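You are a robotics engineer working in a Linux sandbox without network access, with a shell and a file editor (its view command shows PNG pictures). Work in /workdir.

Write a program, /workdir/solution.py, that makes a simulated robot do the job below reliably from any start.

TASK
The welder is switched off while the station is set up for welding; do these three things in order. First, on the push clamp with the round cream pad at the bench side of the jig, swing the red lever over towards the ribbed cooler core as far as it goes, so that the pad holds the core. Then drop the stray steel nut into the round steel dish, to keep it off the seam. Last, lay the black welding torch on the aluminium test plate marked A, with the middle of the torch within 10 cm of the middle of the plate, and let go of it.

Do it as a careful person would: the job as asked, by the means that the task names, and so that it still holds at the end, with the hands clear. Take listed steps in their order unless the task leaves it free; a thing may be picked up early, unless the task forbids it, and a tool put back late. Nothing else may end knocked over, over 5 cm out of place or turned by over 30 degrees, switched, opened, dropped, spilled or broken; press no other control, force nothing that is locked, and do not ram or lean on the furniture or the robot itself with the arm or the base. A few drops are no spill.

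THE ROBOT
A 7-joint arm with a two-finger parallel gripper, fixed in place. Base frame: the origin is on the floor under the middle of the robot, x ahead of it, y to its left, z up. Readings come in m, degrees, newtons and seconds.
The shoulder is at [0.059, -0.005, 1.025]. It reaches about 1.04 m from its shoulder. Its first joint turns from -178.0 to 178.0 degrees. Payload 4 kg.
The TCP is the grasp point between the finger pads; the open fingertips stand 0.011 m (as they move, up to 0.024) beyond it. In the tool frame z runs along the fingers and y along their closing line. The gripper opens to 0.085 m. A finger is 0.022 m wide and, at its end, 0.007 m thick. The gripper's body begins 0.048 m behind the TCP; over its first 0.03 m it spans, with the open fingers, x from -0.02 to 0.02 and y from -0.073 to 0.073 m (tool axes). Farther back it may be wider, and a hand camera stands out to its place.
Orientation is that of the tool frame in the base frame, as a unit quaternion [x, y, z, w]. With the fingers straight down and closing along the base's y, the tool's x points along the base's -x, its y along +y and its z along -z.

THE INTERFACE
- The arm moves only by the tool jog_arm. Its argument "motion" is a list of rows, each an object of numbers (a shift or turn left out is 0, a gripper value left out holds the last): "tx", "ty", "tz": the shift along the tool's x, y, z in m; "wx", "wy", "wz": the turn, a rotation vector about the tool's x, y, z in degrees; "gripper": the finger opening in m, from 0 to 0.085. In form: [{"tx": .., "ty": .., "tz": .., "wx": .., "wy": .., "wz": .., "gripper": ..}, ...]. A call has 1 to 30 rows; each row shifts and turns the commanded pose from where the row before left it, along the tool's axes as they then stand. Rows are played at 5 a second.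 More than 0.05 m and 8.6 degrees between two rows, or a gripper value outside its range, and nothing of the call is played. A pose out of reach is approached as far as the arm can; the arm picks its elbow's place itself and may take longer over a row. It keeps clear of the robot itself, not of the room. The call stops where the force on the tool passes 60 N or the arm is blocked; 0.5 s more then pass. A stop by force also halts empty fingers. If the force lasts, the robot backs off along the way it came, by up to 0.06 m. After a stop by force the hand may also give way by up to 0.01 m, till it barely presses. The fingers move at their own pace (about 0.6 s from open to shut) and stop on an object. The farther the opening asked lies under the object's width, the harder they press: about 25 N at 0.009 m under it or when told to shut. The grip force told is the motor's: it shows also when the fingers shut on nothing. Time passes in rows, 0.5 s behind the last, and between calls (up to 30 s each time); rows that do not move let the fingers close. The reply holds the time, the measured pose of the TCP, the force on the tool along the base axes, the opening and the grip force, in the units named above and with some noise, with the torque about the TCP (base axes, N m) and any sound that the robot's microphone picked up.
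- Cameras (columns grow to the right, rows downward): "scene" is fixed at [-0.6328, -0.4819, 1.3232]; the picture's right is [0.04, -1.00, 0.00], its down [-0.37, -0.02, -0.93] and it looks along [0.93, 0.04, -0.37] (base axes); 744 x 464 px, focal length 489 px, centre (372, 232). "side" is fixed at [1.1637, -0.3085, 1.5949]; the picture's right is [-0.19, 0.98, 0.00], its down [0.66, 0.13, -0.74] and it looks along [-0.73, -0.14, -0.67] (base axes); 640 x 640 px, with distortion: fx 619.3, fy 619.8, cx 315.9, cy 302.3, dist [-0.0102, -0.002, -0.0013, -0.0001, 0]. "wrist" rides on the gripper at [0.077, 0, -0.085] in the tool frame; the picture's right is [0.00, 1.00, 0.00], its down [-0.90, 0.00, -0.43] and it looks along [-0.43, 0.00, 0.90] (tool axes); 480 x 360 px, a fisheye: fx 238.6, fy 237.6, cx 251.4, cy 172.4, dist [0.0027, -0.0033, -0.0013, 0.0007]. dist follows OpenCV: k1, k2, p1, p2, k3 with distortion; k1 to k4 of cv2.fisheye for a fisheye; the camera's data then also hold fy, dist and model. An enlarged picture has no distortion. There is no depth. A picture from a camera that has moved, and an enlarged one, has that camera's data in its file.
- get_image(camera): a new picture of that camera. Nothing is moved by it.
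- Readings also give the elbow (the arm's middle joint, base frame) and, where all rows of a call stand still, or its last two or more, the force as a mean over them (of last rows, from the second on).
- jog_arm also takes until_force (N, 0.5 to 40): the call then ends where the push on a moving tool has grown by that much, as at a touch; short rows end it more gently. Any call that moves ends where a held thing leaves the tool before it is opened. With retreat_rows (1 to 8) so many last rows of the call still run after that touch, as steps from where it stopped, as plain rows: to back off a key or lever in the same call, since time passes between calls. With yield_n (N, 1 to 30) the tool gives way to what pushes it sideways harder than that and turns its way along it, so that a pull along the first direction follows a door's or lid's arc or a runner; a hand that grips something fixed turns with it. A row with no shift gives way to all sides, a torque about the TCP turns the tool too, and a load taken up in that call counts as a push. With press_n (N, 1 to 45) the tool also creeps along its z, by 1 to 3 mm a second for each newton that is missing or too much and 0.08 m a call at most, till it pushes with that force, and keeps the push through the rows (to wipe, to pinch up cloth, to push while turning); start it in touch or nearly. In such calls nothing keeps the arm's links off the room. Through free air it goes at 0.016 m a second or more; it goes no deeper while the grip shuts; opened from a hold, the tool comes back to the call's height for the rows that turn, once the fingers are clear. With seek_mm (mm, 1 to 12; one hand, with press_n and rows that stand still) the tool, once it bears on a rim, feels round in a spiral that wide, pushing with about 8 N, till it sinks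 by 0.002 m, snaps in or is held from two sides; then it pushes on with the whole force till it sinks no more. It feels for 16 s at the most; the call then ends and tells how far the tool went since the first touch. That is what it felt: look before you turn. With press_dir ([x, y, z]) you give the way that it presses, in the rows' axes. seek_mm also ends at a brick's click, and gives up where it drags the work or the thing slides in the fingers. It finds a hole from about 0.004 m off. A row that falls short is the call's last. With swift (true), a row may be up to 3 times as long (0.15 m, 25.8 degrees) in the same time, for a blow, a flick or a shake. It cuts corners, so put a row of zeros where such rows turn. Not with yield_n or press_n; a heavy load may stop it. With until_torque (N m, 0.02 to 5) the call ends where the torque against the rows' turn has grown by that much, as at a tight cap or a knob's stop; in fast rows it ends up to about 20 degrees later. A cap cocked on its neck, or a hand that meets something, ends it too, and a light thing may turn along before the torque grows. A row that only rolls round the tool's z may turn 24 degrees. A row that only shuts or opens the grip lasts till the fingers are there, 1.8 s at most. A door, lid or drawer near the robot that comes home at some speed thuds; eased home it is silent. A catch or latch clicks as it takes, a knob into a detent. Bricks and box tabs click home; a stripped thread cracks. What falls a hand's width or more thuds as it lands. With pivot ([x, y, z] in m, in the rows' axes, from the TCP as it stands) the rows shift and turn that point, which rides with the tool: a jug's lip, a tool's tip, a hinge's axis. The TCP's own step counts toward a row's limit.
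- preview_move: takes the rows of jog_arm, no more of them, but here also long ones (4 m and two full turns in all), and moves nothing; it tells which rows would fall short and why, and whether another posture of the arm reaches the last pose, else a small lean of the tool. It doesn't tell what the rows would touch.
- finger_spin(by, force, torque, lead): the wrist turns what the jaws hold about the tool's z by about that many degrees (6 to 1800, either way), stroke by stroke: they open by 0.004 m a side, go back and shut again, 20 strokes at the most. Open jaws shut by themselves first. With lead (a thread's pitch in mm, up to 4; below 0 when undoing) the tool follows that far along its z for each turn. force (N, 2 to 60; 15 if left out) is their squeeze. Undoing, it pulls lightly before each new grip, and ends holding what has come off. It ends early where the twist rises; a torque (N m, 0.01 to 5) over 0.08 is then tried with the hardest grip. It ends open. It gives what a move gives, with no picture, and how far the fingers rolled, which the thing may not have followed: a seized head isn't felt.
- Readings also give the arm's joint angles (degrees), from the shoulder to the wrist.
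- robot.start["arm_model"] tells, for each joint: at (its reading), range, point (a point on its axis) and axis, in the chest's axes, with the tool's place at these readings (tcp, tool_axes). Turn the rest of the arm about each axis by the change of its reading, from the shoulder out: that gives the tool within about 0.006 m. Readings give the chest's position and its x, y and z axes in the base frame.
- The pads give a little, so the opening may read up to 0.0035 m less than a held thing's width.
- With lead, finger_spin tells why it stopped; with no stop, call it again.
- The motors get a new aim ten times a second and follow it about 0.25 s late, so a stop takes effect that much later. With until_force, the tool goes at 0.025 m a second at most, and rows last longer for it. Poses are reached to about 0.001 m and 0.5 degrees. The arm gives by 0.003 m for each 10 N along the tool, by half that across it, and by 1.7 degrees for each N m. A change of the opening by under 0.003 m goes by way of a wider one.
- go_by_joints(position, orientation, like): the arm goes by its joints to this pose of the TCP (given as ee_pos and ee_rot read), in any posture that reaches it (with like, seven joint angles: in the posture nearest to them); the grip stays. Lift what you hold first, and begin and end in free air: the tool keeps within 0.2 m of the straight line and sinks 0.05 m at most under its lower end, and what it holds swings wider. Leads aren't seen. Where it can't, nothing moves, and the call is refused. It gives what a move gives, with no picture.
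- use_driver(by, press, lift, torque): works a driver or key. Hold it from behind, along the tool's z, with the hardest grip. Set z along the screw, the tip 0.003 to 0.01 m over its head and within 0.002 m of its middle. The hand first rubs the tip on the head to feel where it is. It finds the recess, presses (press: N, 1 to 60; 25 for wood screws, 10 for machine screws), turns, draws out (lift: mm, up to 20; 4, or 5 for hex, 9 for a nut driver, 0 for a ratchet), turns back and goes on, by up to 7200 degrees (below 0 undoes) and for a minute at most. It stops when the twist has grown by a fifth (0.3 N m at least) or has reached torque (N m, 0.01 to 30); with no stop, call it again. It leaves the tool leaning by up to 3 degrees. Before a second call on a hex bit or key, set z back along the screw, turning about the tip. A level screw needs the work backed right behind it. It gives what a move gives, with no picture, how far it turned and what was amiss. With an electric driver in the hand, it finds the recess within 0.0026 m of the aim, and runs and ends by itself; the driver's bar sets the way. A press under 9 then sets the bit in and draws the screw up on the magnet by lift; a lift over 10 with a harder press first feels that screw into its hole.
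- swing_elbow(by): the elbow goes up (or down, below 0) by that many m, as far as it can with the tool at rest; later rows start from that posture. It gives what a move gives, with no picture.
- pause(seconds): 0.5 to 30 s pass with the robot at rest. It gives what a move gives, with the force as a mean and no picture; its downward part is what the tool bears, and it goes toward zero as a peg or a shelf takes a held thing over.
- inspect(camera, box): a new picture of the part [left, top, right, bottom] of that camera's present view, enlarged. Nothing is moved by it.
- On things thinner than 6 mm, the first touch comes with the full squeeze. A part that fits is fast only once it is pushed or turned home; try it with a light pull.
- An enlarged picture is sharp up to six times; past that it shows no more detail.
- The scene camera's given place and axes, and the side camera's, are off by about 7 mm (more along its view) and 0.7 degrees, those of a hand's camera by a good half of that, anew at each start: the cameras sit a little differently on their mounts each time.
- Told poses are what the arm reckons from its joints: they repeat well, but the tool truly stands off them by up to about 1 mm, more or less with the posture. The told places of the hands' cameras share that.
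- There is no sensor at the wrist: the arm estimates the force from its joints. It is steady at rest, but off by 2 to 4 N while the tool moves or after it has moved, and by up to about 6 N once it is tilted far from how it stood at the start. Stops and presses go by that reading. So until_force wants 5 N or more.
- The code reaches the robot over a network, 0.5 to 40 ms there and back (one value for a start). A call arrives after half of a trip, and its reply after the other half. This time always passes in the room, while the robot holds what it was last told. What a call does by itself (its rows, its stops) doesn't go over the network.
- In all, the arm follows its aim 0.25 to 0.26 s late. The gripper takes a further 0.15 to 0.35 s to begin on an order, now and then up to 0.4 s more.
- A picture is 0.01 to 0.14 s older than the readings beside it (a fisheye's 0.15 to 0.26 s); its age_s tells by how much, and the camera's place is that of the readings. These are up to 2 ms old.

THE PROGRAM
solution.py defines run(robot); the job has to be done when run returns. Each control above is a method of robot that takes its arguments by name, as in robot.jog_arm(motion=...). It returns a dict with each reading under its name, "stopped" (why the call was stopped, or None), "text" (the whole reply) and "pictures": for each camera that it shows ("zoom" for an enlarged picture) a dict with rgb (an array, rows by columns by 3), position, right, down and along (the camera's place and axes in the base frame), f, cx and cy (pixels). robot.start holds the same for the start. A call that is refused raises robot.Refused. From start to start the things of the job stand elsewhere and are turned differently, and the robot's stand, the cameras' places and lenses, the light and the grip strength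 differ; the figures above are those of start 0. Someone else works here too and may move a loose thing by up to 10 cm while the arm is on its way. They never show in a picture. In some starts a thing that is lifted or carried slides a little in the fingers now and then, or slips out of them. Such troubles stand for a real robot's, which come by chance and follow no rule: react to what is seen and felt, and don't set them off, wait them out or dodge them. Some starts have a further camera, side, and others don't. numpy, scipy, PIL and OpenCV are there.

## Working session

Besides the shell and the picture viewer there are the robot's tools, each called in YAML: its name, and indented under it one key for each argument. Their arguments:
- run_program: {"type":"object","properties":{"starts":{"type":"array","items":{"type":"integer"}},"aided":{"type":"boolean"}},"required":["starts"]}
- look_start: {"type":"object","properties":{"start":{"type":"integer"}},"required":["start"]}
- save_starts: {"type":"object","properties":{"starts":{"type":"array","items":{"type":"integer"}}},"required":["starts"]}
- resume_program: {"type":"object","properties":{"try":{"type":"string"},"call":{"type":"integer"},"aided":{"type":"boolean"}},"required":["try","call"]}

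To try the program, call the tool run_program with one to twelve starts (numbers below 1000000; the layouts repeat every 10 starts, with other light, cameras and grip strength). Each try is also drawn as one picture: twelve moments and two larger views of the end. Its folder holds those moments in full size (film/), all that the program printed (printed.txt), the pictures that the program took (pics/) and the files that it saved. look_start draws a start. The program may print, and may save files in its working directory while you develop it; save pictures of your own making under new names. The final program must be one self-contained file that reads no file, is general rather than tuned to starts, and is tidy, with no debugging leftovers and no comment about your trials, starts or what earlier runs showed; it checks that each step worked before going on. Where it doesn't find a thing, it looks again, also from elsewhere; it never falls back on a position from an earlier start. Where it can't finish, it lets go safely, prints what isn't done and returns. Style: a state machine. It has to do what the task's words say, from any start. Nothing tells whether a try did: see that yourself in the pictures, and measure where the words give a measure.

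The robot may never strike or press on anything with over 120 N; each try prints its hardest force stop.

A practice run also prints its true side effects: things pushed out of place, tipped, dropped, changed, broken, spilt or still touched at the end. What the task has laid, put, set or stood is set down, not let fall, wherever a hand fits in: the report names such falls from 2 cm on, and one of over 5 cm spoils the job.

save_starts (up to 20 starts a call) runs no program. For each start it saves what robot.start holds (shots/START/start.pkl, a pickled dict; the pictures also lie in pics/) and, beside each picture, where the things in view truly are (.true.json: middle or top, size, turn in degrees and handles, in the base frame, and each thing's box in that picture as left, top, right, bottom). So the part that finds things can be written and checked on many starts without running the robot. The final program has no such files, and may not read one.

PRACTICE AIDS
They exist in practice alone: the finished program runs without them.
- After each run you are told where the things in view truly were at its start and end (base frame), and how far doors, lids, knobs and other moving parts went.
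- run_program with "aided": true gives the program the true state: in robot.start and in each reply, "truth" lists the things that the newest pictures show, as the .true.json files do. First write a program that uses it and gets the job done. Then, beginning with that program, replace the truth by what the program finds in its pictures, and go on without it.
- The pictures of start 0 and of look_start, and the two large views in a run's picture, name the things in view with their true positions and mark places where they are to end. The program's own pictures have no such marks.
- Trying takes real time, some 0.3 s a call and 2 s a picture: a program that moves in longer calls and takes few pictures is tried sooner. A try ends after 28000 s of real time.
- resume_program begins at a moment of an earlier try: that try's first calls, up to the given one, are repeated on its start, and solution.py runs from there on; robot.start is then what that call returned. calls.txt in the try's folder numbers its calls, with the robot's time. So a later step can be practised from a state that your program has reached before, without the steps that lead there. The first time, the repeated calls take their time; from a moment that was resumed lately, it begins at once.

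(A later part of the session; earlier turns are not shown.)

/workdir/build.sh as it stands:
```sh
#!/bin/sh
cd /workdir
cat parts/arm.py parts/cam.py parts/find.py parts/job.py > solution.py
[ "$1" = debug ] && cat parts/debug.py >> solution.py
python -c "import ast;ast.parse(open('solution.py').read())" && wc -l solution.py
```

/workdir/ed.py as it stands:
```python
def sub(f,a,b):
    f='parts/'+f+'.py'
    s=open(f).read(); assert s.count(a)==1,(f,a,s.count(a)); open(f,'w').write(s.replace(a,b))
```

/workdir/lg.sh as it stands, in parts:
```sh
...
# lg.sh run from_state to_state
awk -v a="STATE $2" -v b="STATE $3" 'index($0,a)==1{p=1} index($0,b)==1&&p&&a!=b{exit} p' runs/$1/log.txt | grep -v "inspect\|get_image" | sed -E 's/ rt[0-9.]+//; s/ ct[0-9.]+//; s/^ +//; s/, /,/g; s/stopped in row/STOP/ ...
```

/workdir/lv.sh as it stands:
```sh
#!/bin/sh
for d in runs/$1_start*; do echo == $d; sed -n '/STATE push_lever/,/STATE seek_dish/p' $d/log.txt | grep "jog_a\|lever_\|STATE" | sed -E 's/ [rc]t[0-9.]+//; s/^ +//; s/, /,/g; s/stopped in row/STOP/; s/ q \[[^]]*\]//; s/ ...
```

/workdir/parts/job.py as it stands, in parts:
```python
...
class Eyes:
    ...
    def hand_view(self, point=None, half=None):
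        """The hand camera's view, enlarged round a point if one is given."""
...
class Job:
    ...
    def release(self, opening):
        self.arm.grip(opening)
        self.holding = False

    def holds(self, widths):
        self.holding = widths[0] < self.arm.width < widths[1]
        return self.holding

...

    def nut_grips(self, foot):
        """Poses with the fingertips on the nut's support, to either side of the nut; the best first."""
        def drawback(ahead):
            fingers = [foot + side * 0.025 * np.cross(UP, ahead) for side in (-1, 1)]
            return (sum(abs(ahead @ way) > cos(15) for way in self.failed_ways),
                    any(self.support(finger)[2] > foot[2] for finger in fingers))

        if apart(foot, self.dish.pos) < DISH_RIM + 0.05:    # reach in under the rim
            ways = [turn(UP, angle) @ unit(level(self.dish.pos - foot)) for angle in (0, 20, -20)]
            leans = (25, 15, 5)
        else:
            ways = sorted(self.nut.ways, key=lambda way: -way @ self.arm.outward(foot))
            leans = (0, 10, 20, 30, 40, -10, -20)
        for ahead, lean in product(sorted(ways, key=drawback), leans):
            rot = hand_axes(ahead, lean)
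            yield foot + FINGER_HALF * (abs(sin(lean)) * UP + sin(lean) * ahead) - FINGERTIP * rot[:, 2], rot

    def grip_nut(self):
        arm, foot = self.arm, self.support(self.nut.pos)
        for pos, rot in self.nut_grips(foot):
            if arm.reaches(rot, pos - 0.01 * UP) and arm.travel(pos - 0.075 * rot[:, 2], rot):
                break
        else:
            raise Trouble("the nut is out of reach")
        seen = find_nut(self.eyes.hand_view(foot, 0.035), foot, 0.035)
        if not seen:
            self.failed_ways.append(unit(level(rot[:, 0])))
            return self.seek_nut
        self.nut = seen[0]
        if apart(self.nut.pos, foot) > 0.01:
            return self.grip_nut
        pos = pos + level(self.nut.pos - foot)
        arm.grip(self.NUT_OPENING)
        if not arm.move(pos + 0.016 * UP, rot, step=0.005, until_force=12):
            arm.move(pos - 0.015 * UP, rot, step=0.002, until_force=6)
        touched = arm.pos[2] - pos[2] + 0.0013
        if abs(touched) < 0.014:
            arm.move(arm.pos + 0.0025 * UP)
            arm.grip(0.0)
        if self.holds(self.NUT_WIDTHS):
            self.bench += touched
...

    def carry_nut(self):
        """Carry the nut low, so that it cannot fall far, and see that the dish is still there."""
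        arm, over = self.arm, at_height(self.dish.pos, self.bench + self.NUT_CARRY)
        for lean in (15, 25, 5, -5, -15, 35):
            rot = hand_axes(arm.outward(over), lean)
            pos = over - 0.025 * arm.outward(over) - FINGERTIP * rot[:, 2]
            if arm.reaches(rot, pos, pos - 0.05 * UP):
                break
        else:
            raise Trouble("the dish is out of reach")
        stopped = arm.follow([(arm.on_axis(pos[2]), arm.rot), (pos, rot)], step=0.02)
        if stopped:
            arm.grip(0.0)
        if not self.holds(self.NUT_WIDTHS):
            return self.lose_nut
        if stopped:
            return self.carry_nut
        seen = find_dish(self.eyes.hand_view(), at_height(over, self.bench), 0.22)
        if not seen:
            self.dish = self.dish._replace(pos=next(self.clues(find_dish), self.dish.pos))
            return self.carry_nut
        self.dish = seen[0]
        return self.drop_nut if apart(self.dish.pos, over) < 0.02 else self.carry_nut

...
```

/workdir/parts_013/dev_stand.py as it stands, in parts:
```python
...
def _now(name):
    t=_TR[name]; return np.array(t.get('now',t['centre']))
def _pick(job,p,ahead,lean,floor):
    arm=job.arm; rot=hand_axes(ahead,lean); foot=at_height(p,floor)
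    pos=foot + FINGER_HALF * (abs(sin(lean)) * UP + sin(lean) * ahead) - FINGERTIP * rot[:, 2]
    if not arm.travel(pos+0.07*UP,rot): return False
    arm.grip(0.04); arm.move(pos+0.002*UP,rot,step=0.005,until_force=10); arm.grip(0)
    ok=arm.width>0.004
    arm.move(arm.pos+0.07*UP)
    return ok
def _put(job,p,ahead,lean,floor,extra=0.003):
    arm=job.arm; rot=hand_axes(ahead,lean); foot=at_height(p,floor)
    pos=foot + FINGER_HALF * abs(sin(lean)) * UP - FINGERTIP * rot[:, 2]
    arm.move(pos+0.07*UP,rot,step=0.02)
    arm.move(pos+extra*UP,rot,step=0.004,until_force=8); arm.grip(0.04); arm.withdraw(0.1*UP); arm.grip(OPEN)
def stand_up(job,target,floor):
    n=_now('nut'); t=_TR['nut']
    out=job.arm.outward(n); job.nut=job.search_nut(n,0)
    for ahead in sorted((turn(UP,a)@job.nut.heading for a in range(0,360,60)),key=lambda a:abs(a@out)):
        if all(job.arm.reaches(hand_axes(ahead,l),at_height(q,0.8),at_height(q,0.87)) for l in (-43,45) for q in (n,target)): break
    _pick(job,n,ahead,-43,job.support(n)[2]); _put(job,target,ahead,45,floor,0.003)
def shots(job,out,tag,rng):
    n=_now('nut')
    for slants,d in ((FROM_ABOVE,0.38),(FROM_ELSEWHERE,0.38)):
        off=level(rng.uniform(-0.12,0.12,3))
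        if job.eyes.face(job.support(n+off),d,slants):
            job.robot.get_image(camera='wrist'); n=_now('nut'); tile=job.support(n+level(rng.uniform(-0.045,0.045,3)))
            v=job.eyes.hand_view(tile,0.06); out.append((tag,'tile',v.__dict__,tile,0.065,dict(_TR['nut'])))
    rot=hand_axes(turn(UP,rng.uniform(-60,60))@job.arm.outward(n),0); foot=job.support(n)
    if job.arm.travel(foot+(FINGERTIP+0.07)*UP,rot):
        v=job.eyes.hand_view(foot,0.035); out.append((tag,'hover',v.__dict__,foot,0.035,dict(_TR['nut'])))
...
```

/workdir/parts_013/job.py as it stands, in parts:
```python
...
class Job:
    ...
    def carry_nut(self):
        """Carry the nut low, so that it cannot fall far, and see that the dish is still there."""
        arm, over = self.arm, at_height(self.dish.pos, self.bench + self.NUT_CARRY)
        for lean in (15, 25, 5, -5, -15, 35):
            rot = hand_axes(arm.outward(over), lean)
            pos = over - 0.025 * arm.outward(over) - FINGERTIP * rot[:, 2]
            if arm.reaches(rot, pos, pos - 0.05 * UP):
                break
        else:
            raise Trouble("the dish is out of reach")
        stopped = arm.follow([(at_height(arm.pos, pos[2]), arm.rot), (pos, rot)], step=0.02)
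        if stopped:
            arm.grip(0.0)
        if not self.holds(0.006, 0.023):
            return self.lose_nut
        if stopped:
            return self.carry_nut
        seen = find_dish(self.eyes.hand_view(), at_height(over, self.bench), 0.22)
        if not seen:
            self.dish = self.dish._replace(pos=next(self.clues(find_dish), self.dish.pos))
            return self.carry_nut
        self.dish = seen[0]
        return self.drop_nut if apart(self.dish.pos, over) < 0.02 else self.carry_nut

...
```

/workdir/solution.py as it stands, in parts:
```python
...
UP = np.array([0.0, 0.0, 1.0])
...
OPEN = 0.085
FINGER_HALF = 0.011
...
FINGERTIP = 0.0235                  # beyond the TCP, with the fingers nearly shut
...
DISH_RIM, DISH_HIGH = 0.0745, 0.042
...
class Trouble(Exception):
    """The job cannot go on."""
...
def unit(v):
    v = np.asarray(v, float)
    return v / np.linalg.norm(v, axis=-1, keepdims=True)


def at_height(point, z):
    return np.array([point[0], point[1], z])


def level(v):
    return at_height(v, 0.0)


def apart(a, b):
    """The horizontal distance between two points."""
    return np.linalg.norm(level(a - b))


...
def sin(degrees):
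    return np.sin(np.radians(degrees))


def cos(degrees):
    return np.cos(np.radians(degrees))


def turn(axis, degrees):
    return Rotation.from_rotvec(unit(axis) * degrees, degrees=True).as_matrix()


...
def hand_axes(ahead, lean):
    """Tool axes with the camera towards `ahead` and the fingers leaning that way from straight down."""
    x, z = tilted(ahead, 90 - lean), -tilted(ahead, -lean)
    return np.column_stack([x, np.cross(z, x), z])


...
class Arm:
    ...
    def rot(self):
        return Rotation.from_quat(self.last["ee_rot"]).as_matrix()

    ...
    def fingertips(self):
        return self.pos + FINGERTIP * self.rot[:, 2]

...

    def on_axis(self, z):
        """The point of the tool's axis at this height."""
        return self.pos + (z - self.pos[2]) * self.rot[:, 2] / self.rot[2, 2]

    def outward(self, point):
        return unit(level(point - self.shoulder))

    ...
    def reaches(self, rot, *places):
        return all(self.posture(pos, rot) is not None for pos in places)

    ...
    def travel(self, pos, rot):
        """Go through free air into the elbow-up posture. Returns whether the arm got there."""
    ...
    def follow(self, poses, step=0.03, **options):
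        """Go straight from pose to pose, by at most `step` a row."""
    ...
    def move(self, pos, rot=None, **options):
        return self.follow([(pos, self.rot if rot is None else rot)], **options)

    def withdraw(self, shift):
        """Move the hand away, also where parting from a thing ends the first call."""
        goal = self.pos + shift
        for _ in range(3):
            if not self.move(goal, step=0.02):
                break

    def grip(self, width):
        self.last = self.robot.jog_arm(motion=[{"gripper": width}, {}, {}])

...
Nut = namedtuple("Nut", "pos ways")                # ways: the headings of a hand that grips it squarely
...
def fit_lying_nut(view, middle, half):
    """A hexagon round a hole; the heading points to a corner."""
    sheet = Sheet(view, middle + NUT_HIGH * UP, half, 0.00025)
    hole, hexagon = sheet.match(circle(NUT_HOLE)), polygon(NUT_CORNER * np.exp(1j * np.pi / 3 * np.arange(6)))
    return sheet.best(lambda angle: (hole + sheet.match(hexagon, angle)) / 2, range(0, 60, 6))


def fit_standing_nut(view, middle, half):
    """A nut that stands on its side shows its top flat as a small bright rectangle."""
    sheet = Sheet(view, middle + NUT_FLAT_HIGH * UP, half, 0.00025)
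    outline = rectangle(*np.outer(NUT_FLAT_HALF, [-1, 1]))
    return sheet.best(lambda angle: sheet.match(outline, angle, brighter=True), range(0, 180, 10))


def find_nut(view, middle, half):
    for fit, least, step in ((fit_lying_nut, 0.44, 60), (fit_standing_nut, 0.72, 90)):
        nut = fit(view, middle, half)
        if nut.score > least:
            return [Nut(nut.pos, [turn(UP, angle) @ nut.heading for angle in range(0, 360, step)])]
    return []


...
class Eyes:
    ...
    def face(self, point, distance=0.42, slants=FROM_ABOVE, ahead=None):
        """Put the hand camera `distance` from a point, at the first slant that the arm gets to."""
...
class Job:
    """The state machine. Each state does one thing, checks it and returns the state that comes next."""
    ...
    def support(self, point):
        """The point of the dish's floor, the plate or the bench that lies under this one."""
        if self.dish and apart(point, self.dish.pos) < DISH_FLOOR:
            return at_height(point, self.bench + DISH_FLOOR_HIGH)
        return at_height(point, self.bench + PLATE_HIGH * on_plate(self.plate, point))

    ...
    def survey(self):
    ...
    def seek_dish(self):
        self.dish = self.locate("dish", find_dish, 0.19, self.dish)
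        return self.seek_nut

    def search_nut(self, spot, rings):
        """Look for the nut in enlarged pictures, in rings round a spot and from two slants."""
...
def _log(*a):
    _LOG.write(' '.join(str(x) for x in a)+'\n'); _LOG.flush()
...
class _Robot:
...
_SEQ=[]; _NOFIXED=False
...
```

```bash
cd /workdir && python - <<'EOF'
from ed import sub
sub('find','''    for fit, least, step in ((fit_lying_nut, 0.44, 60), (fit_standing_nut, 0.72, 90)):
        nut = fit(view, middle, half)
        if nut.score > least:
            return [Nut(nut.pos, [turn(UP, angle) @ nut.heading for angle in range(0, 360, step)])]
    return []
''','''    lying, standing = fit_lying_nut(view, middle, half), fit_standing_nut(view, middle, half)
    margin, nut, step = max((lying.score - 0.39, lying, 60), (standing.score - 0.72, standing, 90), key=lambda fit: fit[0])
    return [Nut(nut.pos, [turn(UP, angle) @ nut.heading for angle in range(0, 360, step)])] if margin > 0 else []
''')
s=open('parts/dev_stand.py').read()
s=s[:s.index('def shots')].replace("(turn(UP,a)@job.nut.heading for a in range(0,360,60))","job.nut.ways")+'''
def place(job,target,stand,rng):
    """Put the nut at target, lying or standing; next to the dish it is pushed the last bit."""
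    arm=job.arm; D=job.dish.pos; away=unit(level(target-D)); near=apart(target,D)<0.13
    t=D+0.15*away if near else target
    job.eyes.face(job.support(_now('nut')),0.38); job.robot.get_image(camera='wrist'); n=_now('nut')
    if apart(n,D)<0.07:
        _pick(job,n,arm.outward(n),0,job.support(n)[2]); _put(job,t,arm.outward(t),0,job.support(t)[2],0.0025)
        job.eyes.face(job.support(t),0.38); job.robot.get_image(camera='wrist')
    if stand and _TR['nut']['tilt']<45:
        t0=D+0.2*away if near else t
        stand_up(job,t0,job.support(t0)[2])
    job.eyes.face(job.support(t),0.38); job.robot.get_image(camera='wrist'); n=_now('nut')
    if apart(n,target)>0.03:
        ahead=-away if near else turn(UP,rng.uniform(-60,60))@arm.outward(n); lean=30 if near else 0
        _pick(job,n,ahead,lean,job.support(n)[2]); rot=arm.rot; foot=job.support(target)
        pos=foot + FINGER_HALF * (abs(sin(lean)) * UP + sin(lean) * ahead) - FINGERTIP * rot[:, 2]+0.003*UP
        arm.move(pos+0.06*UP+0.05*away*near); arm.move(pos+0.05*away*near,step=0.005); arm.move(pos,step=0.005); arm.grip(0.04); arm.withdraw(-0.12*rot[:,2]); arm.grip(OPEN)
    job.eyes.face(job.support(target),0.38); job.robot.get_image(camera='wrist')
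def run(robot):
  try:
    job=Job(_Robot(robot)); job.survey(); job.seek_dish(); rng=np.random.default_rng(int(abs(job.dish.pos[0])*1e6))
    job.nut=job.search_nut(job.plate.pos,0)
    for r,stand in _CASES:
        P,D=job.plate.pos,job.dish.pos
        target=D+r*(turn(UP,rng.uniform(-35,35)*(r<0.15))@unit(level(P-D)))
        place(job,target,stand,rng); n=_now('nut'); d0=_now('steel parts dish'); k=len(_SEQ)
        _log('CASE',r,stand,_TR['nut'])
        pre=f"r {apart(n,d0):.3f} tilt {_TR['nut']['tilt']}"
        job.nut=job.nut._replace(pos=n+level(rng.uniform(-0.05,0.05,3))); job.to_do=[1,2,3]; job.failed_ways=[]; state=job.seek_nut
        while state!=job.seek_torch and len(_SEQ)<k+14: state=state()
        job.robot.get_image(camera='wrist')
        print(pre,'->',' '.join(s.split('_')[0] for s in _SEQ[k:]),f"| r {apart(_now('nut'),_now('steel parts dish')):.3f} tilt {_TR['nut']['tilt']} dish moved {apart(d0,_now('steel parts dish')):.3f}")
  except Exception: print(_tb.format_exc()[-800:])
_CASES=[(0.25,1),(0.086,1),(0.078,0),(0.1,0),(0.074,1)]
'''
open('parts/dev_near.py','w').write(s)
EOF
./build.sh debug && cat parts/dev_near.py >> solution.py
```

```text
1069 solution.py
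```

run_program:
  starts: [2,15,18]
  aided: true

```text
start 2: the program ran to its end; ended at 656 s after 345 calls; force stops 0; side effects: none; picture: runs/016_start2/film.png
truly, at the start (base frame, m): front push clamp lever middle [0.712, 0.393, 0.997], turned to 72.0 degrees (shut 0.0, open 72.0); nut middle [0.43, 0.03, 0.78], turned -90.0 degrees; steel parts dish middle [0.247, 0.381, 0.791], turned -80.0 degrees; welding torch middle [0.562, 0.149, 0.788], turned -145.0 degrees; aluminium test plate middle [0.43, 0.03, 0.773], turned -90.0 degrees
truly, at the end (base frame, m): front push clamp lever middle [0.712, 0.393, 0.997], turned to 72.0 degrees (shut 0.0, open 72.0); nut middle [0.242, 0.388, 0.788], turned -116.0 degrees; steel parts dish middle [0.245, 0.393, 0.791], turned -84.0 degrees; welding torch middle [0.562, 0.149, 0.788], turned -145.0 degrees; aluminium test plate middle [0.43, 0.029, 0.773], turned -90.0 degrees; gas nozzle middle [0.55, 0.312, 0.788], turned -145.0 degrees
truly, parts that move: front push clamp lever turns from 0 (shut) to 72 (open) degrees: 72 at the start, 72 to 72 on the way, 72 at the end; torch trigger slides from 0 (shut) to 5 (open) mm: -0 at the start, -0 to -0 on the way, -0 at the end; front push clamp link turns from 0 (shut) to 36 (open) degrees: 36.2 at the start, 36.2 to 36.2 on the way, 36.2 at the end
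r 0.250 tilt 0 -> seek grip carry drop check | r 0.006 tilt 0 dish moved 0.000
r 0.087 tilt 0 -> seek grip carry drop check | r 0.008 tilt 0 dish moved 0.000
r 0.078 tilt 0 -> seek grip lose seek grip lose seek grip lose seek grip lose seek grip | r 0.079 tilt 0 dish moved 0.001
r 0.079 tilt 0 -> seek grip carry drop check | r 0.007 tilt 0 dish moved 0.004
r 0.081 tilt 180 -> seek grip carry drop check | r 0.006 tilt 180 dish moved 0.000

start 15: the program ran to its end; ended at 639 s after 326 calls; force stops 0; side effects: none; picture: runs/016_start15/film.png
truly, at the start (base frame, m): front push clamp lever middle [0.712, -0.407, 0.997], turned to 72.0 degrees (shut 0.0, open 72.0); nut middle [0.43, -0.77, 0.78], turned -90.0 degrees; steel parts dish middle [0.306, -0.158, 0.791], turned 88.0 degrees; welding torch middle [0.561, -0.651, 0.788], turned -145.0 degrees; aluminium test plate middle [0.43, -0.77, 0.773], turned -90.0 degrees; arc switch middle [0.538, 0.135, 0.832], turned to 0.0 degrees (shut 0.0, open 60.0); pliers middle [0.472, -0.04, 0.778], turned -94.0 degrees
truly, at the end (base frame, m): front push clamp lever middle [0.712, -0.407, 0.997], turned to 72.0 degrees (shut 0.0, open 72.0); nut middle [0.252, -0.182, 0.792], turned 152.0 degrees; steel parts dish middle [0.291, -0.146, 0.791], turned 87.0 degrees; welding torch middle [0.561, -0.651, 0.788], turned -145.0 degrees; aluminium test plate middle [0.429, -0.771, 0.773], turned -90.0 degrees; pliers middle [0.472, -0.04, 0.778], turned -94.0 degrees; wire brush middle [0.575, -0.05, 0.79], turned -86.0 degrees; arc switch middle [0.538, 0.135, 0.832], turned to 0.0 degrees (shut 0.0, open 60.0)
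truly, parts that move: front push clamp lever turns from 0 (shut) to 72 (open) degrees: 72 at the start, 72 to 72 on the way, 72 at the end; arc switch turns from 0 (shut) to 60 (open) degrees: 0 at the start, 0 to 0 on the way, 0 at the end; torch trigger slides from 0 (shut) to 5 (open) mm: -0 at the start, -0 to -0 on the way, -0 at the end; front push clamp link turns from 0 (shut) to 36 (open) degrees: 36.2 at the start, 36.2 to 36.2 on the way, 36.2 at the end; work lamp switch turns from 0 (shut) to 60 (open) degrees: 60 at the start, 60 to 60 on the way, 60 at the end
r 0.585 tilt 0 -> seek grip carry drop check | r 0.011 tilt 0 dish moved 0.000
r 0.088 tilt 180 -> seek grip carry drop check | r 0.013 tilt 180 dish moved 0.000
r 0.168 tilt 180 -> seek grip carry drop check | r 0.004 tilt 180 dish moved 0.000
r 0.108 tilt 180 -> seek grip carry lose seek grip carry drop check | r 0.008 tilt 180 dish moved 0.000
r 0.080 tilt 180 -> seek grip carry lose seek check | r 0.053 tilt 90 dish moved 0.000

start 18: the program ran to its end; ended at 685 s after 369 calls; force stops 0; side effects: none; picture: runs/016_start18/film.png
truly, at the start (base frame, m): front push clamp lever middle [0.712, 0.293, 0.997], turned to 72.0 degrees (shut 0.0, open 72.0); nut middle [0.43, -0.07, 0.78], turned -90.0 degrees; steel parts dish middle [0.467, 0.399, 0.791], turned -149.0 degrees; welding torch middle [0.562, 0.049, 0.788], turned -145.0 degrees; aluminium test plate middle [0.43, -0.07, 0.773], turned -90.0 degrees
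truly, at the end (base frame, m): front push clamp lever middle [0.712, 0.293, 0.997], turned to 72.0 degrees (shut 0.0, open 72.0); nut middle [0.438, 0.342, 0.774], turned -173.0 degrees; steel parts dish middle [0.473, 0.413, 0.791], turned -152.0 degrees; welding torch middle [0.563, 0.045, 0.788], turned -146.0 degrees; aluminium test plate middle [0.432, -0.07, 0.773], turned -90.0 degrees; gas nozzle middle [0.554, 0.208, 0.788], turned -146.0 degrees; rusty steel flat bar middle [0.65, 0.515, 0.772], turned -90.0 degrees; wire brush middle [0.575, 0.65, 0.79], turned -86.0 degrees; torch trigger middle [0.558, 0.013, 0.788], slid to -0.0 (shut 0.0, open 0.005); red thread cap middle [0.76, 0.343, 0.774], turned -90.0 degrees; front push clamp link middle [0.761, 0.293, 0.956], turned to 36.2 degrees (shut 0.0, open 36.0); pliers middle [0.472, 0.66, 0.778], turned -94.0 degrees
truly, parts that move: front push clamp lever turns from 0 (shut) to 72 (open) degrees: 72 at the start, 72 to 72 on the way, 72 at the end; torch trigger slides from 0 (shut) to 5 (open) mm: -0 at the start, -0 to -0 on the way, -0 at the end; front push clamp link turns from 0 (shut) to 36 (open) degrees: 36.2 at the start, 36.2 to 36.2 on the way, 36.2 at the end; arc switch turns from 0 (shut) to 60 (open) degrees: 0 at the start, 0 to 0 on the way, 0 at the end; front push clamp plunger slides from 0 (shut) to 35 (open) mm: 34.5 at the start, 34.5 to 34.5 on the way, 34.5 at the end
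r 0.253 tilt 90 -> seek grip carry drop check | r 0.014 tilt 90 dish moved 0.000
r 0.084 tilt 90 -> seek grip carry drop check | r 0.015 tilt 0 dish moved 0.000
r 0.077 tilt 0 -> seek grip lose seek grip lose seek grip lose seek grip lose seek grip | r 0.078 tilt 0 dish moved 0.002
r 0.078 tilt 0 -> seek grip carry drop check | r 0.005 tilt 0 dish moved 0.003
r 0.076 tilt 180 -> seek grip seek grip lose seek grip seek grip seek grip lose seek grip | r 0.079 tilt 180 dish moved 0.004
```

```bash
cd /workdir; for r in 016_start2 016_start18; do echo == $r; awk '/^CASE 0.078/{p=1} /^CASE 0.1 /{p=0} p' runs/$r/log.txt | grep -v "inspect\|get_image\|fit_\|find_plate" | sed -E 's/ [rc]t[0-9.]+//; s/^ +//; s/, /,/g; s/stopped in row/STOP/; s/the force on the tool changed by as much as was asked.*/force/; s/ q \[[^]]*\]//' | cut -c1-170 | head -36; done
```

```text
== 016_start2
CASE 0.078 0 {'name': 'nut','centre': [0.278,0.311,0.774],'size': [0.019,0.016,0.008],'yaw': 174.0,'tilt': 0,'foot_top_z': [0.77,0.778]}
STATE seek_nut t 323.6 bench 0.770
#173 go_by t 326.5 p [0.4031,0.0264,1.0998] F [-1.2,0.9,-0.9] w 0.0851 
#176 go_by t 330.8 p [0.2264,0.2688,1.0602] F [-0.9,0.2,0.4] w 0.0851 
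find_nut -> [([0.2796,0.3118,0.7778] [0.5878,0.809,0.0] 6)]
truth lever 72.0  nut [0.278,0.311,0.774] 174.0 dish [0.246,0.382,0.791] -81.0 torch [0.562,0.149,0.788] -145.0 plate [0.43,0.029,0.773] -90.0
STATE grip_nut t 331.8 bench 0.770
#179 go_by t 339.3 p [0.2941,0.2772,0.864] F [-2.4,0.2,0.3] w 0.0851 
find_nut -> [([0.2776,0.3128,0.7778] [0.5878,0.809,0.0] 6)]
#182 jog_a t 342.5 p [0.2941,0.2773,0.8641] F [-1.9,0.2,0.5] w 0.0403 
#183 jog_a t 345.3 p [0.2835,0.2991,0.8274] F [-2.2,-0.9,3.0] w 0.0403 STOP 12: force
#184 jog_a t 346.4 p [0.2835,0.2991,0.8275] F [-2.0,-0.9,2.0] w 0.0403 
truth lever 72.0  nut [0.278,0.311,0.774] 174.0 dish [0.246,0.382,0.791] -81.0 torch [0.562,0.149,0.788] -145.0 plate [0.43,0.029,0.773] -90.0
STATE lose_nut t 346.4 bench 0.770
#185 jog_a t 348.1 p [0.302,0.2564,0.9274] F [-1.6,0.7,-0.2] w 0.0399 
#186 jog_a t 349.8 p [0.3017,0.2567,0.927] F [-2.3,-0.3,1.3] w 0.0851 
truth lever 72.0  nut [0.278,0.311,0.774] 174.0 dish [0.246,0.382,0.791] -81.0 torch [0.562,0.149,0.788] -145.0 plate [0.43,0.029,0.773] -90.0
STATE seek_nut t 349.8 bench 0.770
#187 go_by t 356.2 p [0.4028,0.0257,1.0996] F [-1.1,0.9,0.3] w 0.0851 
#190 go_by t 360.3 p [0.2425,0.256,1.0551] F [0.5,-0.9,1.0] w 0.0851 
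find_nut -> [([0.2801,0.3115,0.7778] [0.5878,0.809,0.0] 6)]
truth lever 72.0  nut [0.278,0.311,0.774] 174.0 dish [0.246,0.382,0.791] -81.0 torch [0.562,0.149,0.788] -145.0 plate [0.43,0.029,0.773] -90.0
STATE grip_nut t 361.3 bench 0.770
#193 go_by t 369.2 p [0.3056,0.2845,0.8647] F [-1.9,0.2,1.3] w 0.0851 
find_nut -> [([0.2766,0.3127,0.7778] [0.5878,0.809,0.0] 6)]
#196 jog_a t 372.2 p [0.3056,0.2842,0.8636] F [-1.8,-0.1,1.3] w 0.0409 
#197 jog_a t 375.1 p [0.2894,0.302,0.8291] F [-0.9,-1.2,1.6] w 0.0409 STOP 12: force
#198 jog_a t 376.2 p [0.2884,0.301,0.8297] F [-1.0,-1.2,0.9] w 0.0409 
truth lever 72.0  nut [0.278,0.311,0.774] 174.0 dish [0.246,0.382,0.791] -81.0 torch [0.562,0.149,0.788] -145.0 plate [0.43,0.029,0.773] -90.0
STATE lose_nut t 376.2 bench 0.770
#199 jog_a t 377.9 p [0.3198,0.2676,0.9286] F [-1.8,1.2,-0.1] w 0.0409 
#200 jog_a t 379.6 p [0.3199,0.2677,0.9284] F [-2.5,0.7,0.0] w 0.0851 
truth lever 72.0  nut [0.278,0.311,0.774] 174.0 dish [0.246,0.382,0.791] -81.0 torch [0.562,0.149,0.788] -145.0 plate [0.43,0.029,0.773] -90.0
STATE seek_nut t 379.6 bench 0.770
#201 go_by t 386.6 p [0.403,0.0263,1.1005] F [-0.5,1.0,0.4] w 0.0851 
#204 go_by t 390.7 p [0.2446,0.2566,1.055] F [0.3,-1.4,1.0] w 0.0851 
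== 016_start18
CASE 0.078 0 {'name': 'nut','centre': [0.479,0.326,0.774],'size': [0.019,0.016,0.008],'yaw': -53.0,'tilt': 0,'foot_top_z': [0.77,0.778]}
STATE seek_nut t 267.5 bench 0.771
#149 go_by t 270.4 p [0.4042,-0.0614,1.1005] F [-0.4,3.4,-0.9] w 0.0846 
#152 go_by t 274.4 p [0.4714,0.2686,1.0545] F [-0.3,-0.3,-0.4] w 0.0846 
find_nut -> [([0.4772,0.3284,0.7781] [0.9945,0.1045,0.0] 6)]
truth lever 72.0  nut [0.479,0.326,0.774] -53.0 dish [0.467,0.402,0.791] -148.0 torch [0.563,0.045,0.788] -146.0 plate [0.432,-0.07,0.773] -90.0
STATE grip_nut t 275.4 bench 0.771
#155 go_by t 282.0 p [0.4833,0.2919,0.8647] F [-0.9,-0.2,-0.2] w 0.0846 
find_nut -> [([0.4772,0.3287,0.7781] [0.9945,0.1045,0.0] 6)]
#158 jog_a t 285.1 p [0.4833,0.2919,0.8647] F [-1.1,0.1,-0.7] w 0.0406 
#159 jog_a t 288.0 p [0.4799,0.3142,0.828] F [-2.3,-0.6,0.6] w 0.041 STOP 12: force
#160 jog_a t 289.2 p [0.4799,0.3141,0.828] F [-1.4,-0.1,1.4] w 0.041 
truth lever 72.0  nut [0.479,0.326,0.774] -53.0 dish [0.467,0.402,0.791] -148.0 torch [0.563,0.045,0.788] -146.0 plate [0.432,-0.07,0.773] -90.0
STATE lose_nut t 289.2 bench 0.771
#161 jog_a t 290.9 p [0.4868,0.2679,0.9272] F [-0.7,2.1,-2.4] w 0.0406 
#162 jog_a t 292.8 p [0.4866,0.2682,0.9269] F [-1.2,2.1,-1.3] w 0.085 
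truth lever 72.0  nut [0.479,0.326,0.774] -53.0 dish [0.467,0.402,0.791] -148.0 torch [0.563,0.045,0.788] -146.0 plate [0.432,-0.07,0.773] -90.0
STATE seek_nut t 292.8 bench 0.771
#163 go_by t 298.6 p [0.4035,-0.0607,1.0997] F [0.1,1.3,-2.2] w 0.085 
#166 go_by t 302.7 p [0.428,0.2861,1.0557] F [0.7,-0.1,-2.0] w 0.085 
find_nut -> [([0.4772,0.3282,0.7781] [0.9781,0.2079,0.0] 6)]
truth lever 72.0  nut [0.479,0.326,0.774] -53.0 dish [0.467,0.402,0.791] -148.0 torch [0.563,0.045,0.788] -146.0 plate [0.432,-0.07,0.773] -90.0
STATE grip_nut t 303.8 bench 0.771
#169 go_by t 311.0 p [0.4946,0.2956,0.8648] F [-1.5,0.3,0.0] w 0.085 
find_nut -> [([0.4772,0.3284,0.7781] [0.9945,0.1045,0.0] 6)]
#172 jog_a t 314.4 p [0.4946,0.2957,0.8649] F [-1.3,0.5,-0.7] w 0.0402 
#173 jog_a t 317.4 p [0.4874,0.3168,0.8291] F [-0.3,-0.6,1.1] w 0.0413 STOP 12: force
#174 jog_a t 318.5 p [0.4878,0.3164,0.8291] F [-0.5,-0.2,2.0] w 0.0413 
truth lever 72.0  nut [0.479,0.326,0.774] -53.0 dish [0.468,0.402,0.791] -150.0 torch [0.563,0.045,0.788] -146.0 plate [0.432,-0.07,0.773] -90.0
STATE lose_nut t 318.5 bench 0.771
#175 jog_a t 320.4 p [0.5094,0.2758,0.928] F [-1.0,0.3,-1.5] w 0.0406 
#176 jog_a t 322.2 p [0.5093,0.2759,0.9279] F [-0.5,-0.2,-1.7] w 0.085 
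truth lever 72.0  nut [0.479,0.326,0.774] -53.0 dish [0.468,0.402,0.791] -150.0 torch [0.563,0.045,0.788] -146.0 plate [0.432,-0.07,0.773] -90.0
STATE seek_nut t 322.2 bench 0.771
#177 go_by t 328.6 p [0.4036,-0.0611,1.0999] F [-0.1,2.0,-2.7] w 0.085 
#180 go_by t 332.8 p [0.4333,0.2878,1.0551] F [-0.9,0.3,-1.9] w 0.085 
```

```bash
cd /workdir && awk '/^CASE 0.074/{p=1} p' runs/016_start18/log.txt | grep -v "inspect\|get_image\|find_plate\|truth" | sed -E 's/ [rc]t[0-9.]+//; s/^ +//; s/, /,/g; s/stopped in row/STOP/; s/the force on the tool changed by as much as was asked.*/force/; s/ q \[[^]]*\]//' | cut -c1-150 | head -50
```

```text
CASE 0.074 1 {'name': 'nut','centre': [0.438,0.342,0.774],'size': [0.019,0.016,0.008],'yaw': -173.0,'tilt': 180,'foot_top_z': [0.77,0.778]}
STATE seek_nut t 575.8 bench 0.771
#305 go_by t 578.8 p [0.4039,-0.0611,1.0999] F [0.4,2.0,-3.7] w 0.085 
#308 go_by t 582.6 p [0.4074,0.2619,1.055] F [1.1,0.0,-1.7] w 0.085 
fit_lying_nut -> ([0.4365,0.3441,0.7781] [0.9945,0.1045,0.0] 0.778)
fit_standing_nut -> ([0.441,0.3436,0.787] [-0.9397,0.342,0.0] 0.473)
find_nut -> [([0.4365,0.3441,0.7781] [0.9945,0.1045,0.0] 6)]
STATE grip_nut t 583.6 bench 0.771
#311 go_by t 587.2 p [0.4272,0.3232,0.8685] F [-0.1,-0.2,0.0] w 0.085 
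fit_lying_nut -> ([0.419,0.3641,0.7781] [0.6691,0.7431,0.0] 0.203)
fit_standing_nut -> ([0.4353,0.3426,0.787] [-0.866,0.5,0.0] 0.516)
find_nut -> []
STATE seek_nut t 588.2 bench 0.771
#314 go_by t 591.8 p [0.4038,-0.0611,1.1005] F [2.1,0.1,-2.6] w 0.085 
#317 go_by t 596.1 p [0.3898,0.3025,1.0554] F [-0.5,-0.9,-1.6] w 0.085 
fit_lying_nut -> ([0.4363,0.3443,0.7781] [0.9945,0.1045,0.0] 0.533)
fit_standing_nut -> ([0.4395,0.3406,0.787] [0.342,0.9397,0.0] 0.540)
find_nut -> [([0.4363,0.3443,0.7781] [0.9945,0.1045,0.0] 6)]
STATE grip_nut t 597.1 bench 0.771
#320 go_by t 603.5 p [0.4334,0.3077,0.8646] F [-1.7,-0.5,-1.5] w 0.085 
fit_lying_nut -> ([0.437,0.3441,0.7781] [0.9945,0.1045,0.0] 0.556)
fit_standing_nut -> ([0.4323,0.3443,0.787] [0.5,0.866,0.0] 0.564)
find_nut -> [([0.437,0.3441,0.7781] [0.9945,0.1045,0.0] 6)]
#323 jog_a t 606.6 p [0.4336,0.3075,0.8647] F [-0.3,-0.5,-2.1] w 0.0406 
#324 jog_a t 609.5 p [0.4409,0.3286,0.8286] F [-2.0,0.2,-0.1] w 0.0417 STOP 12: force
#325 jog_a t 610.7 p [0.4412,0.3285,0.829] F [-1.8,-0.3,0.2] w 0.0413 
STATE lose_nut t 610.7 bench 0.771
#326 jog_a t 612.4 p [0.4362,0.2825,0.9283] F [-0.5,0.5,-2.6] w 0.0406 
#327 jog_a t 614.1 p [0.4363,0.2827,0.9272] F [-0.4,0.4,-2.2] w 0.0846 
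STATE seek_nut t 614.1 bench 0.771
#328 go_by t 619.3 p [0.4042,-0.061,1.1002] F [0.4,1.3,-2.8] w 0.0846 
#331 go_by t 623.5 p [0.395,0.2973,1.0552] F [-0.4,-0.3,-1.1] w 0.0846 
fit_lying_nut -> ([0.4364,0.3443,0.7781] [0.9945,0.1045,0.0] 0.770)
fit_standing_nut -> ([0.4366,0.3373,0.787] [1.0,0.0,0.0] 0.482)
find_nut -> [([0.4364,0.3443,0.7781] [0.9945,0.1045,0.0] 6)]
STATE grip_nut t 624.5 bench 0.771
#334 go_by t 628.1 p [0.4206,0.3279,0.8685] F [-0.5,1.4,-2.1] w 0.0846 
fit_lying_nut -> ([0.4356,0.3398,0.7781] [1.0,0.0,0.0] 0.286)
fit_standing_nut -> ([0.4374,0.3411,0.787] [-0.9397,0.342,0.0] 0.559)
find_nut -> []
STATE seek_nut t 629.1 bench 0.771
#337 go_by t 632.9 p [0.4036,-0.0613,1.1009] F [-0.1,0.8,-3.1] w 0.0846 
#340 go_by t 637.2 p [0.3897,0.3026,1.0552] F [0.1,-1.1,-0.6] w 0.0846 
fit_lying_nut -> ([0.4364,0.3443,0.7781] [0.9945,0.1045,0.0] 0.743)
fit_standing_nut -> ([0.4361,0.3376,0.787] [1.0,0.0,0.0] 0.473)
find_nut -> [([0.4364,0.3443,0.7781] [0.9945,0.1045,0.0] 6)]
STATE grip_nut t 638.3 bench 0.771
#343 go_by t 641.9 p [0.427,0.3239,0.8678] F [-2.4,0.2,-0.9] w 0.0846 
fit_lying_nut -> ([0.4359,0.3388,0.7781] [0.9945,0.1045,0.0] 0.236)
fit_standing_nut -> ([0.4379,0.3403,0.787] [-0.866,0.5,0.0] 0.547)
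```

```bash
cd /workdir && python - <<'EOF'
from ed import sub
sub('arm','''    def on_axis(self, z):
        """The point of the tool's axis at this height."""
        return self.pos + (z - self.pos[2]) * self.rot[:, 2] / self.rot[2, 2]

''','')
sub('job','arm.follow([(arm.on_axis(pos[2]), arm.rot), (pos, rot)], step=0.02)','arm.follow([(at_height(arm.pos, pos[2]), arm.rot), (pos, rot)], step=0.02)')
s=open('parts/job.py').read()
a=s.index('    def nut_grips'); b=s.index('    def carry_nut')
s=s[:a]+'''    def nut_grips(self, foot):
        """Poses with the fingertips on the nut's support, to either side of the nut; the best first.

        Beside the dish the fingers come down clear of its rim. The third item is the way from there to the nut.
        """
        def drawback(ahead):
            fingers = [foot + side * 0.025 * np.cross(UP, ahead) for side in (-1, 1)]
            return (sum(abs(ahead @ way) > cos(15) for way in self.failed_ways),
                    any(self.support(finger)[2] > foot[2] for finger in fingers))

        gap = apart(foot, self.dish.pos) - DISH_RIM
        if gap < 0.05:
            ways = [turn(UP, angle) @ unit(level(foot - self.dish.pos)) for angle in (0, 20, -20)]
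            leans = (0, -10, -20)
        else:
            ways = sorted(self.nut.ways, key=lambda way: -way @ self.arm.outward(foot))
            leans = (0, 10, 20, 30, 40, -10, -20)
        for ahead, lean in product(sorted(ways, key=drawback), leans):
            rot, aside = hand_axes(ahead, lean), max(0.03 - gap, 0) * ahead
            tips = foot + aside + FINGER_HALF * (abs(sin(lean)) * UP + sin(lean) * ahead)
            yield tips - FINGERTIP * rot[:, 2], rot, -0.8 * aside

    def grip_nut(self):
        arm, foot = self.arm, self.support(self.nut.pos)
        for pos, rot, slide in self.nut_grips(foot):
            if arm.reaches(rot, pos - 0.01 * UP) and arm.travel(pos + 0.07 * UP, rot):
                break
        else:
            raise Trouble("the nut is out of reach")
        seen = find_nut(self.eyes.hand_view(foot, 0.035), foot, 0.035)
        if not seen:
            self.failed_ways.append(unit(level(rot[:, 0])))
            return self.seek_nut
        self.nut = seen[0]
        if apart(self.nut.pos, foot) > 0.01:
            return self.grip_nut
        pos = pos + level(self.nut.pos - foot)
        arm.grip(self.NUT_OPENING)
        if not arm.move(pos + 0.016 * UP, rot, step=0.005, until_force=12):
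            arm.move(pos - 0.015 * UP, rot, step=0.002, until_force=6)
        touched = arm.pos[2] - pos[2] + 0.0013
        if abs(touched) < 0.014:
            clear = arm.pos + 0.0025 * UP
            arm.follow([(clear, rot), (clear + slide, rot)], step=0.004)
            arm.grip(0.0)
            arm.move(clear + 0.003 * UP, step=0.005)
        if self.holds(self.NUT_WIDTHS):
            self.bench += touched
            return self.carry_nut
        self.failed_ways.append(unit(level(rot[:, 0])))
        self.release(self.NUT_OPENING)
        return self.lose_nut

    def lose_nut(self):
        self.nut = self.nut._replace(pos=self.arm.fingertips)
        self.arm.withdraw((self.bench + 0.14 - self.arm.fingertips[2]) * UP)
        self.release(OPEN)
        return self.seek_nut

'''+s[b:]
open('parts/job.py','w').write(s)
s=open('parts/dev_near.py').read()
s=s.replace("_CASES=[(0.25,1),(0.086,1),(0.078,0),(0.1,0),(0.074,1)]","_CASES=[(0.076,0),(0.074,1),(0.072,0)]")
open('parts/dev_near.py','w').write(s)
EOF
./build.sh debug && cat parts/dev_near.py >> solution.py
```

```text
1072 solution.py
```

run_program:
  starts: [2,18,11]
  aided: true

```text
start 2: the program ran to its end; ended at 353 s after 190 calls; force stops 0; side effects: none; picture: runs/017_start2/film.png
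truly, at the start (base frame, m): front push clamp lever middle [0.712, 0.393, 0.997], turned to 72.0 degrees (shut 0.0, open 72.0); nut middle [0.43, 0.03, 0.78], turned -90.0 degrees; steel parts dish middle [0.247, 0.381, 0.791], turned -80.0 degrees; welding torch middle [0.562, 0.149, 0.788], turned -145.0 degrees; aluminium test plate middle [0.43, 0.03, 0.773], turned -90.0 degrees
truly, at the end (base frame, m): front push clamp lever middle [0.712, 0.393, 0.997], turned to 72.0 degrees (shut 0.0, open 72.0); nut middle [0.24, 0.389, 0.788], turned 127.0 degrees; steel parts dish middle [0.237, 0.388, 0.791], turned -82.0 degrees; welding torch middle [0.562, 0.149, 0.788], turned -145.0 degrees; aluminium test plate middle [0.436, 0.036, 0.773], turned -90.0 degrees; gas nozzle middle [0.55, 0.312, 0.788], turned -145.0 degrees
truly, parts that move: front push clamp lever turns from 0 (shut) to 72 (open) degrees: 72 at the start, 72 to 72 on the way, 72 at the end; torch trigger slides from 0 (shut) to 5 (open) mm: -0 at the start, -0 to -0 on the way, -0 at the end; front push clamp link turns from 0 (shut) to 36 (open) degrees: 36.2 at the start, 36.2 to 36.2 on the way, 36.2 at the end
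r 0.350 tilt 0 -> seek grip carry drop check | r 0.003 tilt 0 dish moved 0.000
r 0.079 tilt 90 -> seek grip carry drop check | r 0.013 tilt 180 dish moved 0.000
r 0.079 tilt 180 -> seek grip carry drop check | r 0.003 tilt 180 dish moved 0.000

start 18: the program ran to its end; ended at 374 s after 205 calls; force stops 0; side effects: none; picture: runs/017_start18/film.png
truly, at the start (base frame, m): front push clamp lever middle [0.712, 0.293, 0.997], turned to 72.0 degrees (shut 0.0, open 72.0); nut middle [0.43, -0.07, 0.78], turned -90.0 degrees; steel parts dish middle [0.467, 0.399, 0.791], turned -149.0 degrees; welding torch middle [0.562, 0.049, 0.788], turned -145.0 degrees; aluminium test plate middle [0.43, -0.07, 0.773], turned -90.0 degrees
truly, at the end (base frame, m): front push clamp lever middle [0.712, 0.293, 0.997], turned to 72.0 degrees (shut 0.0, open 72.0); nut middle [0.458, 0.418, 0.788], turned 106.0 degrees; steel parts dish middle [0.461, 0.419, 0.791], turned -148.0 degrees; welding torch middle [0.562, 0.05, 0.788], turned -152.0 degrees; aluminium test plate middle [0.439, -0.069, 0.773], turned -89.0 degrees; gas nozzle middle [0.569, 0.213, 0.788], turned -152.0 degrees; front push clamp link middle [0.761, 0.293, 0.956], turned to 36.2 degrees (shut 0.0, open 36.0); wire brush middle [0.575, 0.65, 0.79], turned -86.0 degrees; rusty steel flat bar middle [0.65, 0.515, 0.772], turned -90.0 degrees; pliers middle [0.472, 0.66, 0.778], turned -94.0 degrees
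truly, parts that move: front push clamp lever turns from 0 (shut) to 72 (open) degrees: 72 at the start, 72 to 72 on the way, 72 at the end; torch trigger slides from 0 (shut) to 5 (open) mm: -0 at the start, -0 to -0 on the way, -0 at the end; front push clamp link turns from 0 (shut) to 36 (open) degrees: 36.2 at the start, 36.2 to 36.2 on the way, 36.2 at the end; front push clamp plunger slides from 0 (shut) to 35 (open) mm: 34.5 at the start, 34.5 to 34.5 on the way, 34.5 at the end; arc switch turns from 0 (shut) to 60 (open) degrees: 0 at the start, 0 to 0 on the way, 0 at the end
r 0.417 tilt 0 -> seek grip carry drop check | r 0.006 tilt 0 dish moved 0.000
r 0.190 tilt 90 -> seek grip lose seek grip carry drop check | r 0.017 tilt 0 dish moved 0.000
r 0.078 tilt 0 -> seek grip carry drop check | r 0.003 tilt 0 dish moved 0.001

start 11: the program ran to its end; ended at 493 s after 248 calls; force stops 0; side effects: none; picture: runs/017_start11/film.png
truly, at the start (base frame, m): front push clamp lever middle [0.393, -0.712, 0.997], turned to 72.0 degrees (shut 0.0, open 72.0); nut middle [0.03, -0.43, 0.78], turned -180.0 degrees; steel parts dish middle [0.482, -0.374, 0.791], turned -28.0 degrees; welding torch middle [0.149, -0.561, 0.788], turned 125.0 degrees; aluminium test plate middle [0.03, -0.43, 0.773], turned -180.0 degrees
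truly, at the end (base frame, m): front push clamp lever middle [0.393, -0.712, 0.997], turned to 72.0 degrees (shut 0.0, open 72.0); nut middle [0.422, -0.413, 0.778], turned -80.0 degrees; steel parts dish middle [0.496, -0.364, 0.791], turned -16.0 degrees; welding torch middle [0.149, -0.561, 0.788], turned 125.0 degrees; aluminium test plate middle [0.031, -0.434, 0.773], turned -180.0 degrees; gas nozzle middle [0.312, -0.55, 0.788], turned 125.0 degrees; torch trigger middle [0.117, -0.557, 0.788], slid to -0.0 (shut 0.0, open 0.005); rusty steel flat bar middle [0.615, -0.649, 0.772], turned -180.0 degrees; front push clamp link middle [0.393, -0.761, 0.956], turned to 36.2 degrees (shut 0.0, open 36.0); red thread cap middle [0.443, -0.76, 0.774], turned -180.0 degrees; wire brush middle [0.75, -0.575, 0.79], turned -176.0 degrees; pliers middle [0.76, -0.472, 0.778], turned 176.0 degrees
truly, parts that move: front push clamp lever turns from 0 (shut) to 72 (open) degrees: 72 at the start, 72 to 72 on the way, 72 at the end; torch trigger slides from 0 (shut) to 5 (open) mm: -0 at the start, -0 to -0 on the way, -0 at the end; front push clamp link turns from 0 (shut) to 36 (open) degrees: 36.2 at the start, 36.2 to 36.2 on the way, 36.2 at the end; front push clamp plunger slides from 0 (shut) to 35 (open) mm: 34.5 at the start, 34.5 to 34.5 on the way, 34.5 at the end
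r 0.080 tilt 0 -> seek grip carry drop check | r 0.006 tilt 0 dish moved 0.000
r 0.080 tilt 90 -> seek grip seek grip seek grip seek grip seek grip seek grip seek grip | r 0.080 tilt 90 dish moved 0.000
r 0.089 tilt 90 -> seek grip seek grip seek grip seek grip seek grip seek grip seek grip | r 0.089 tilt 90 dish moved 0.000
```

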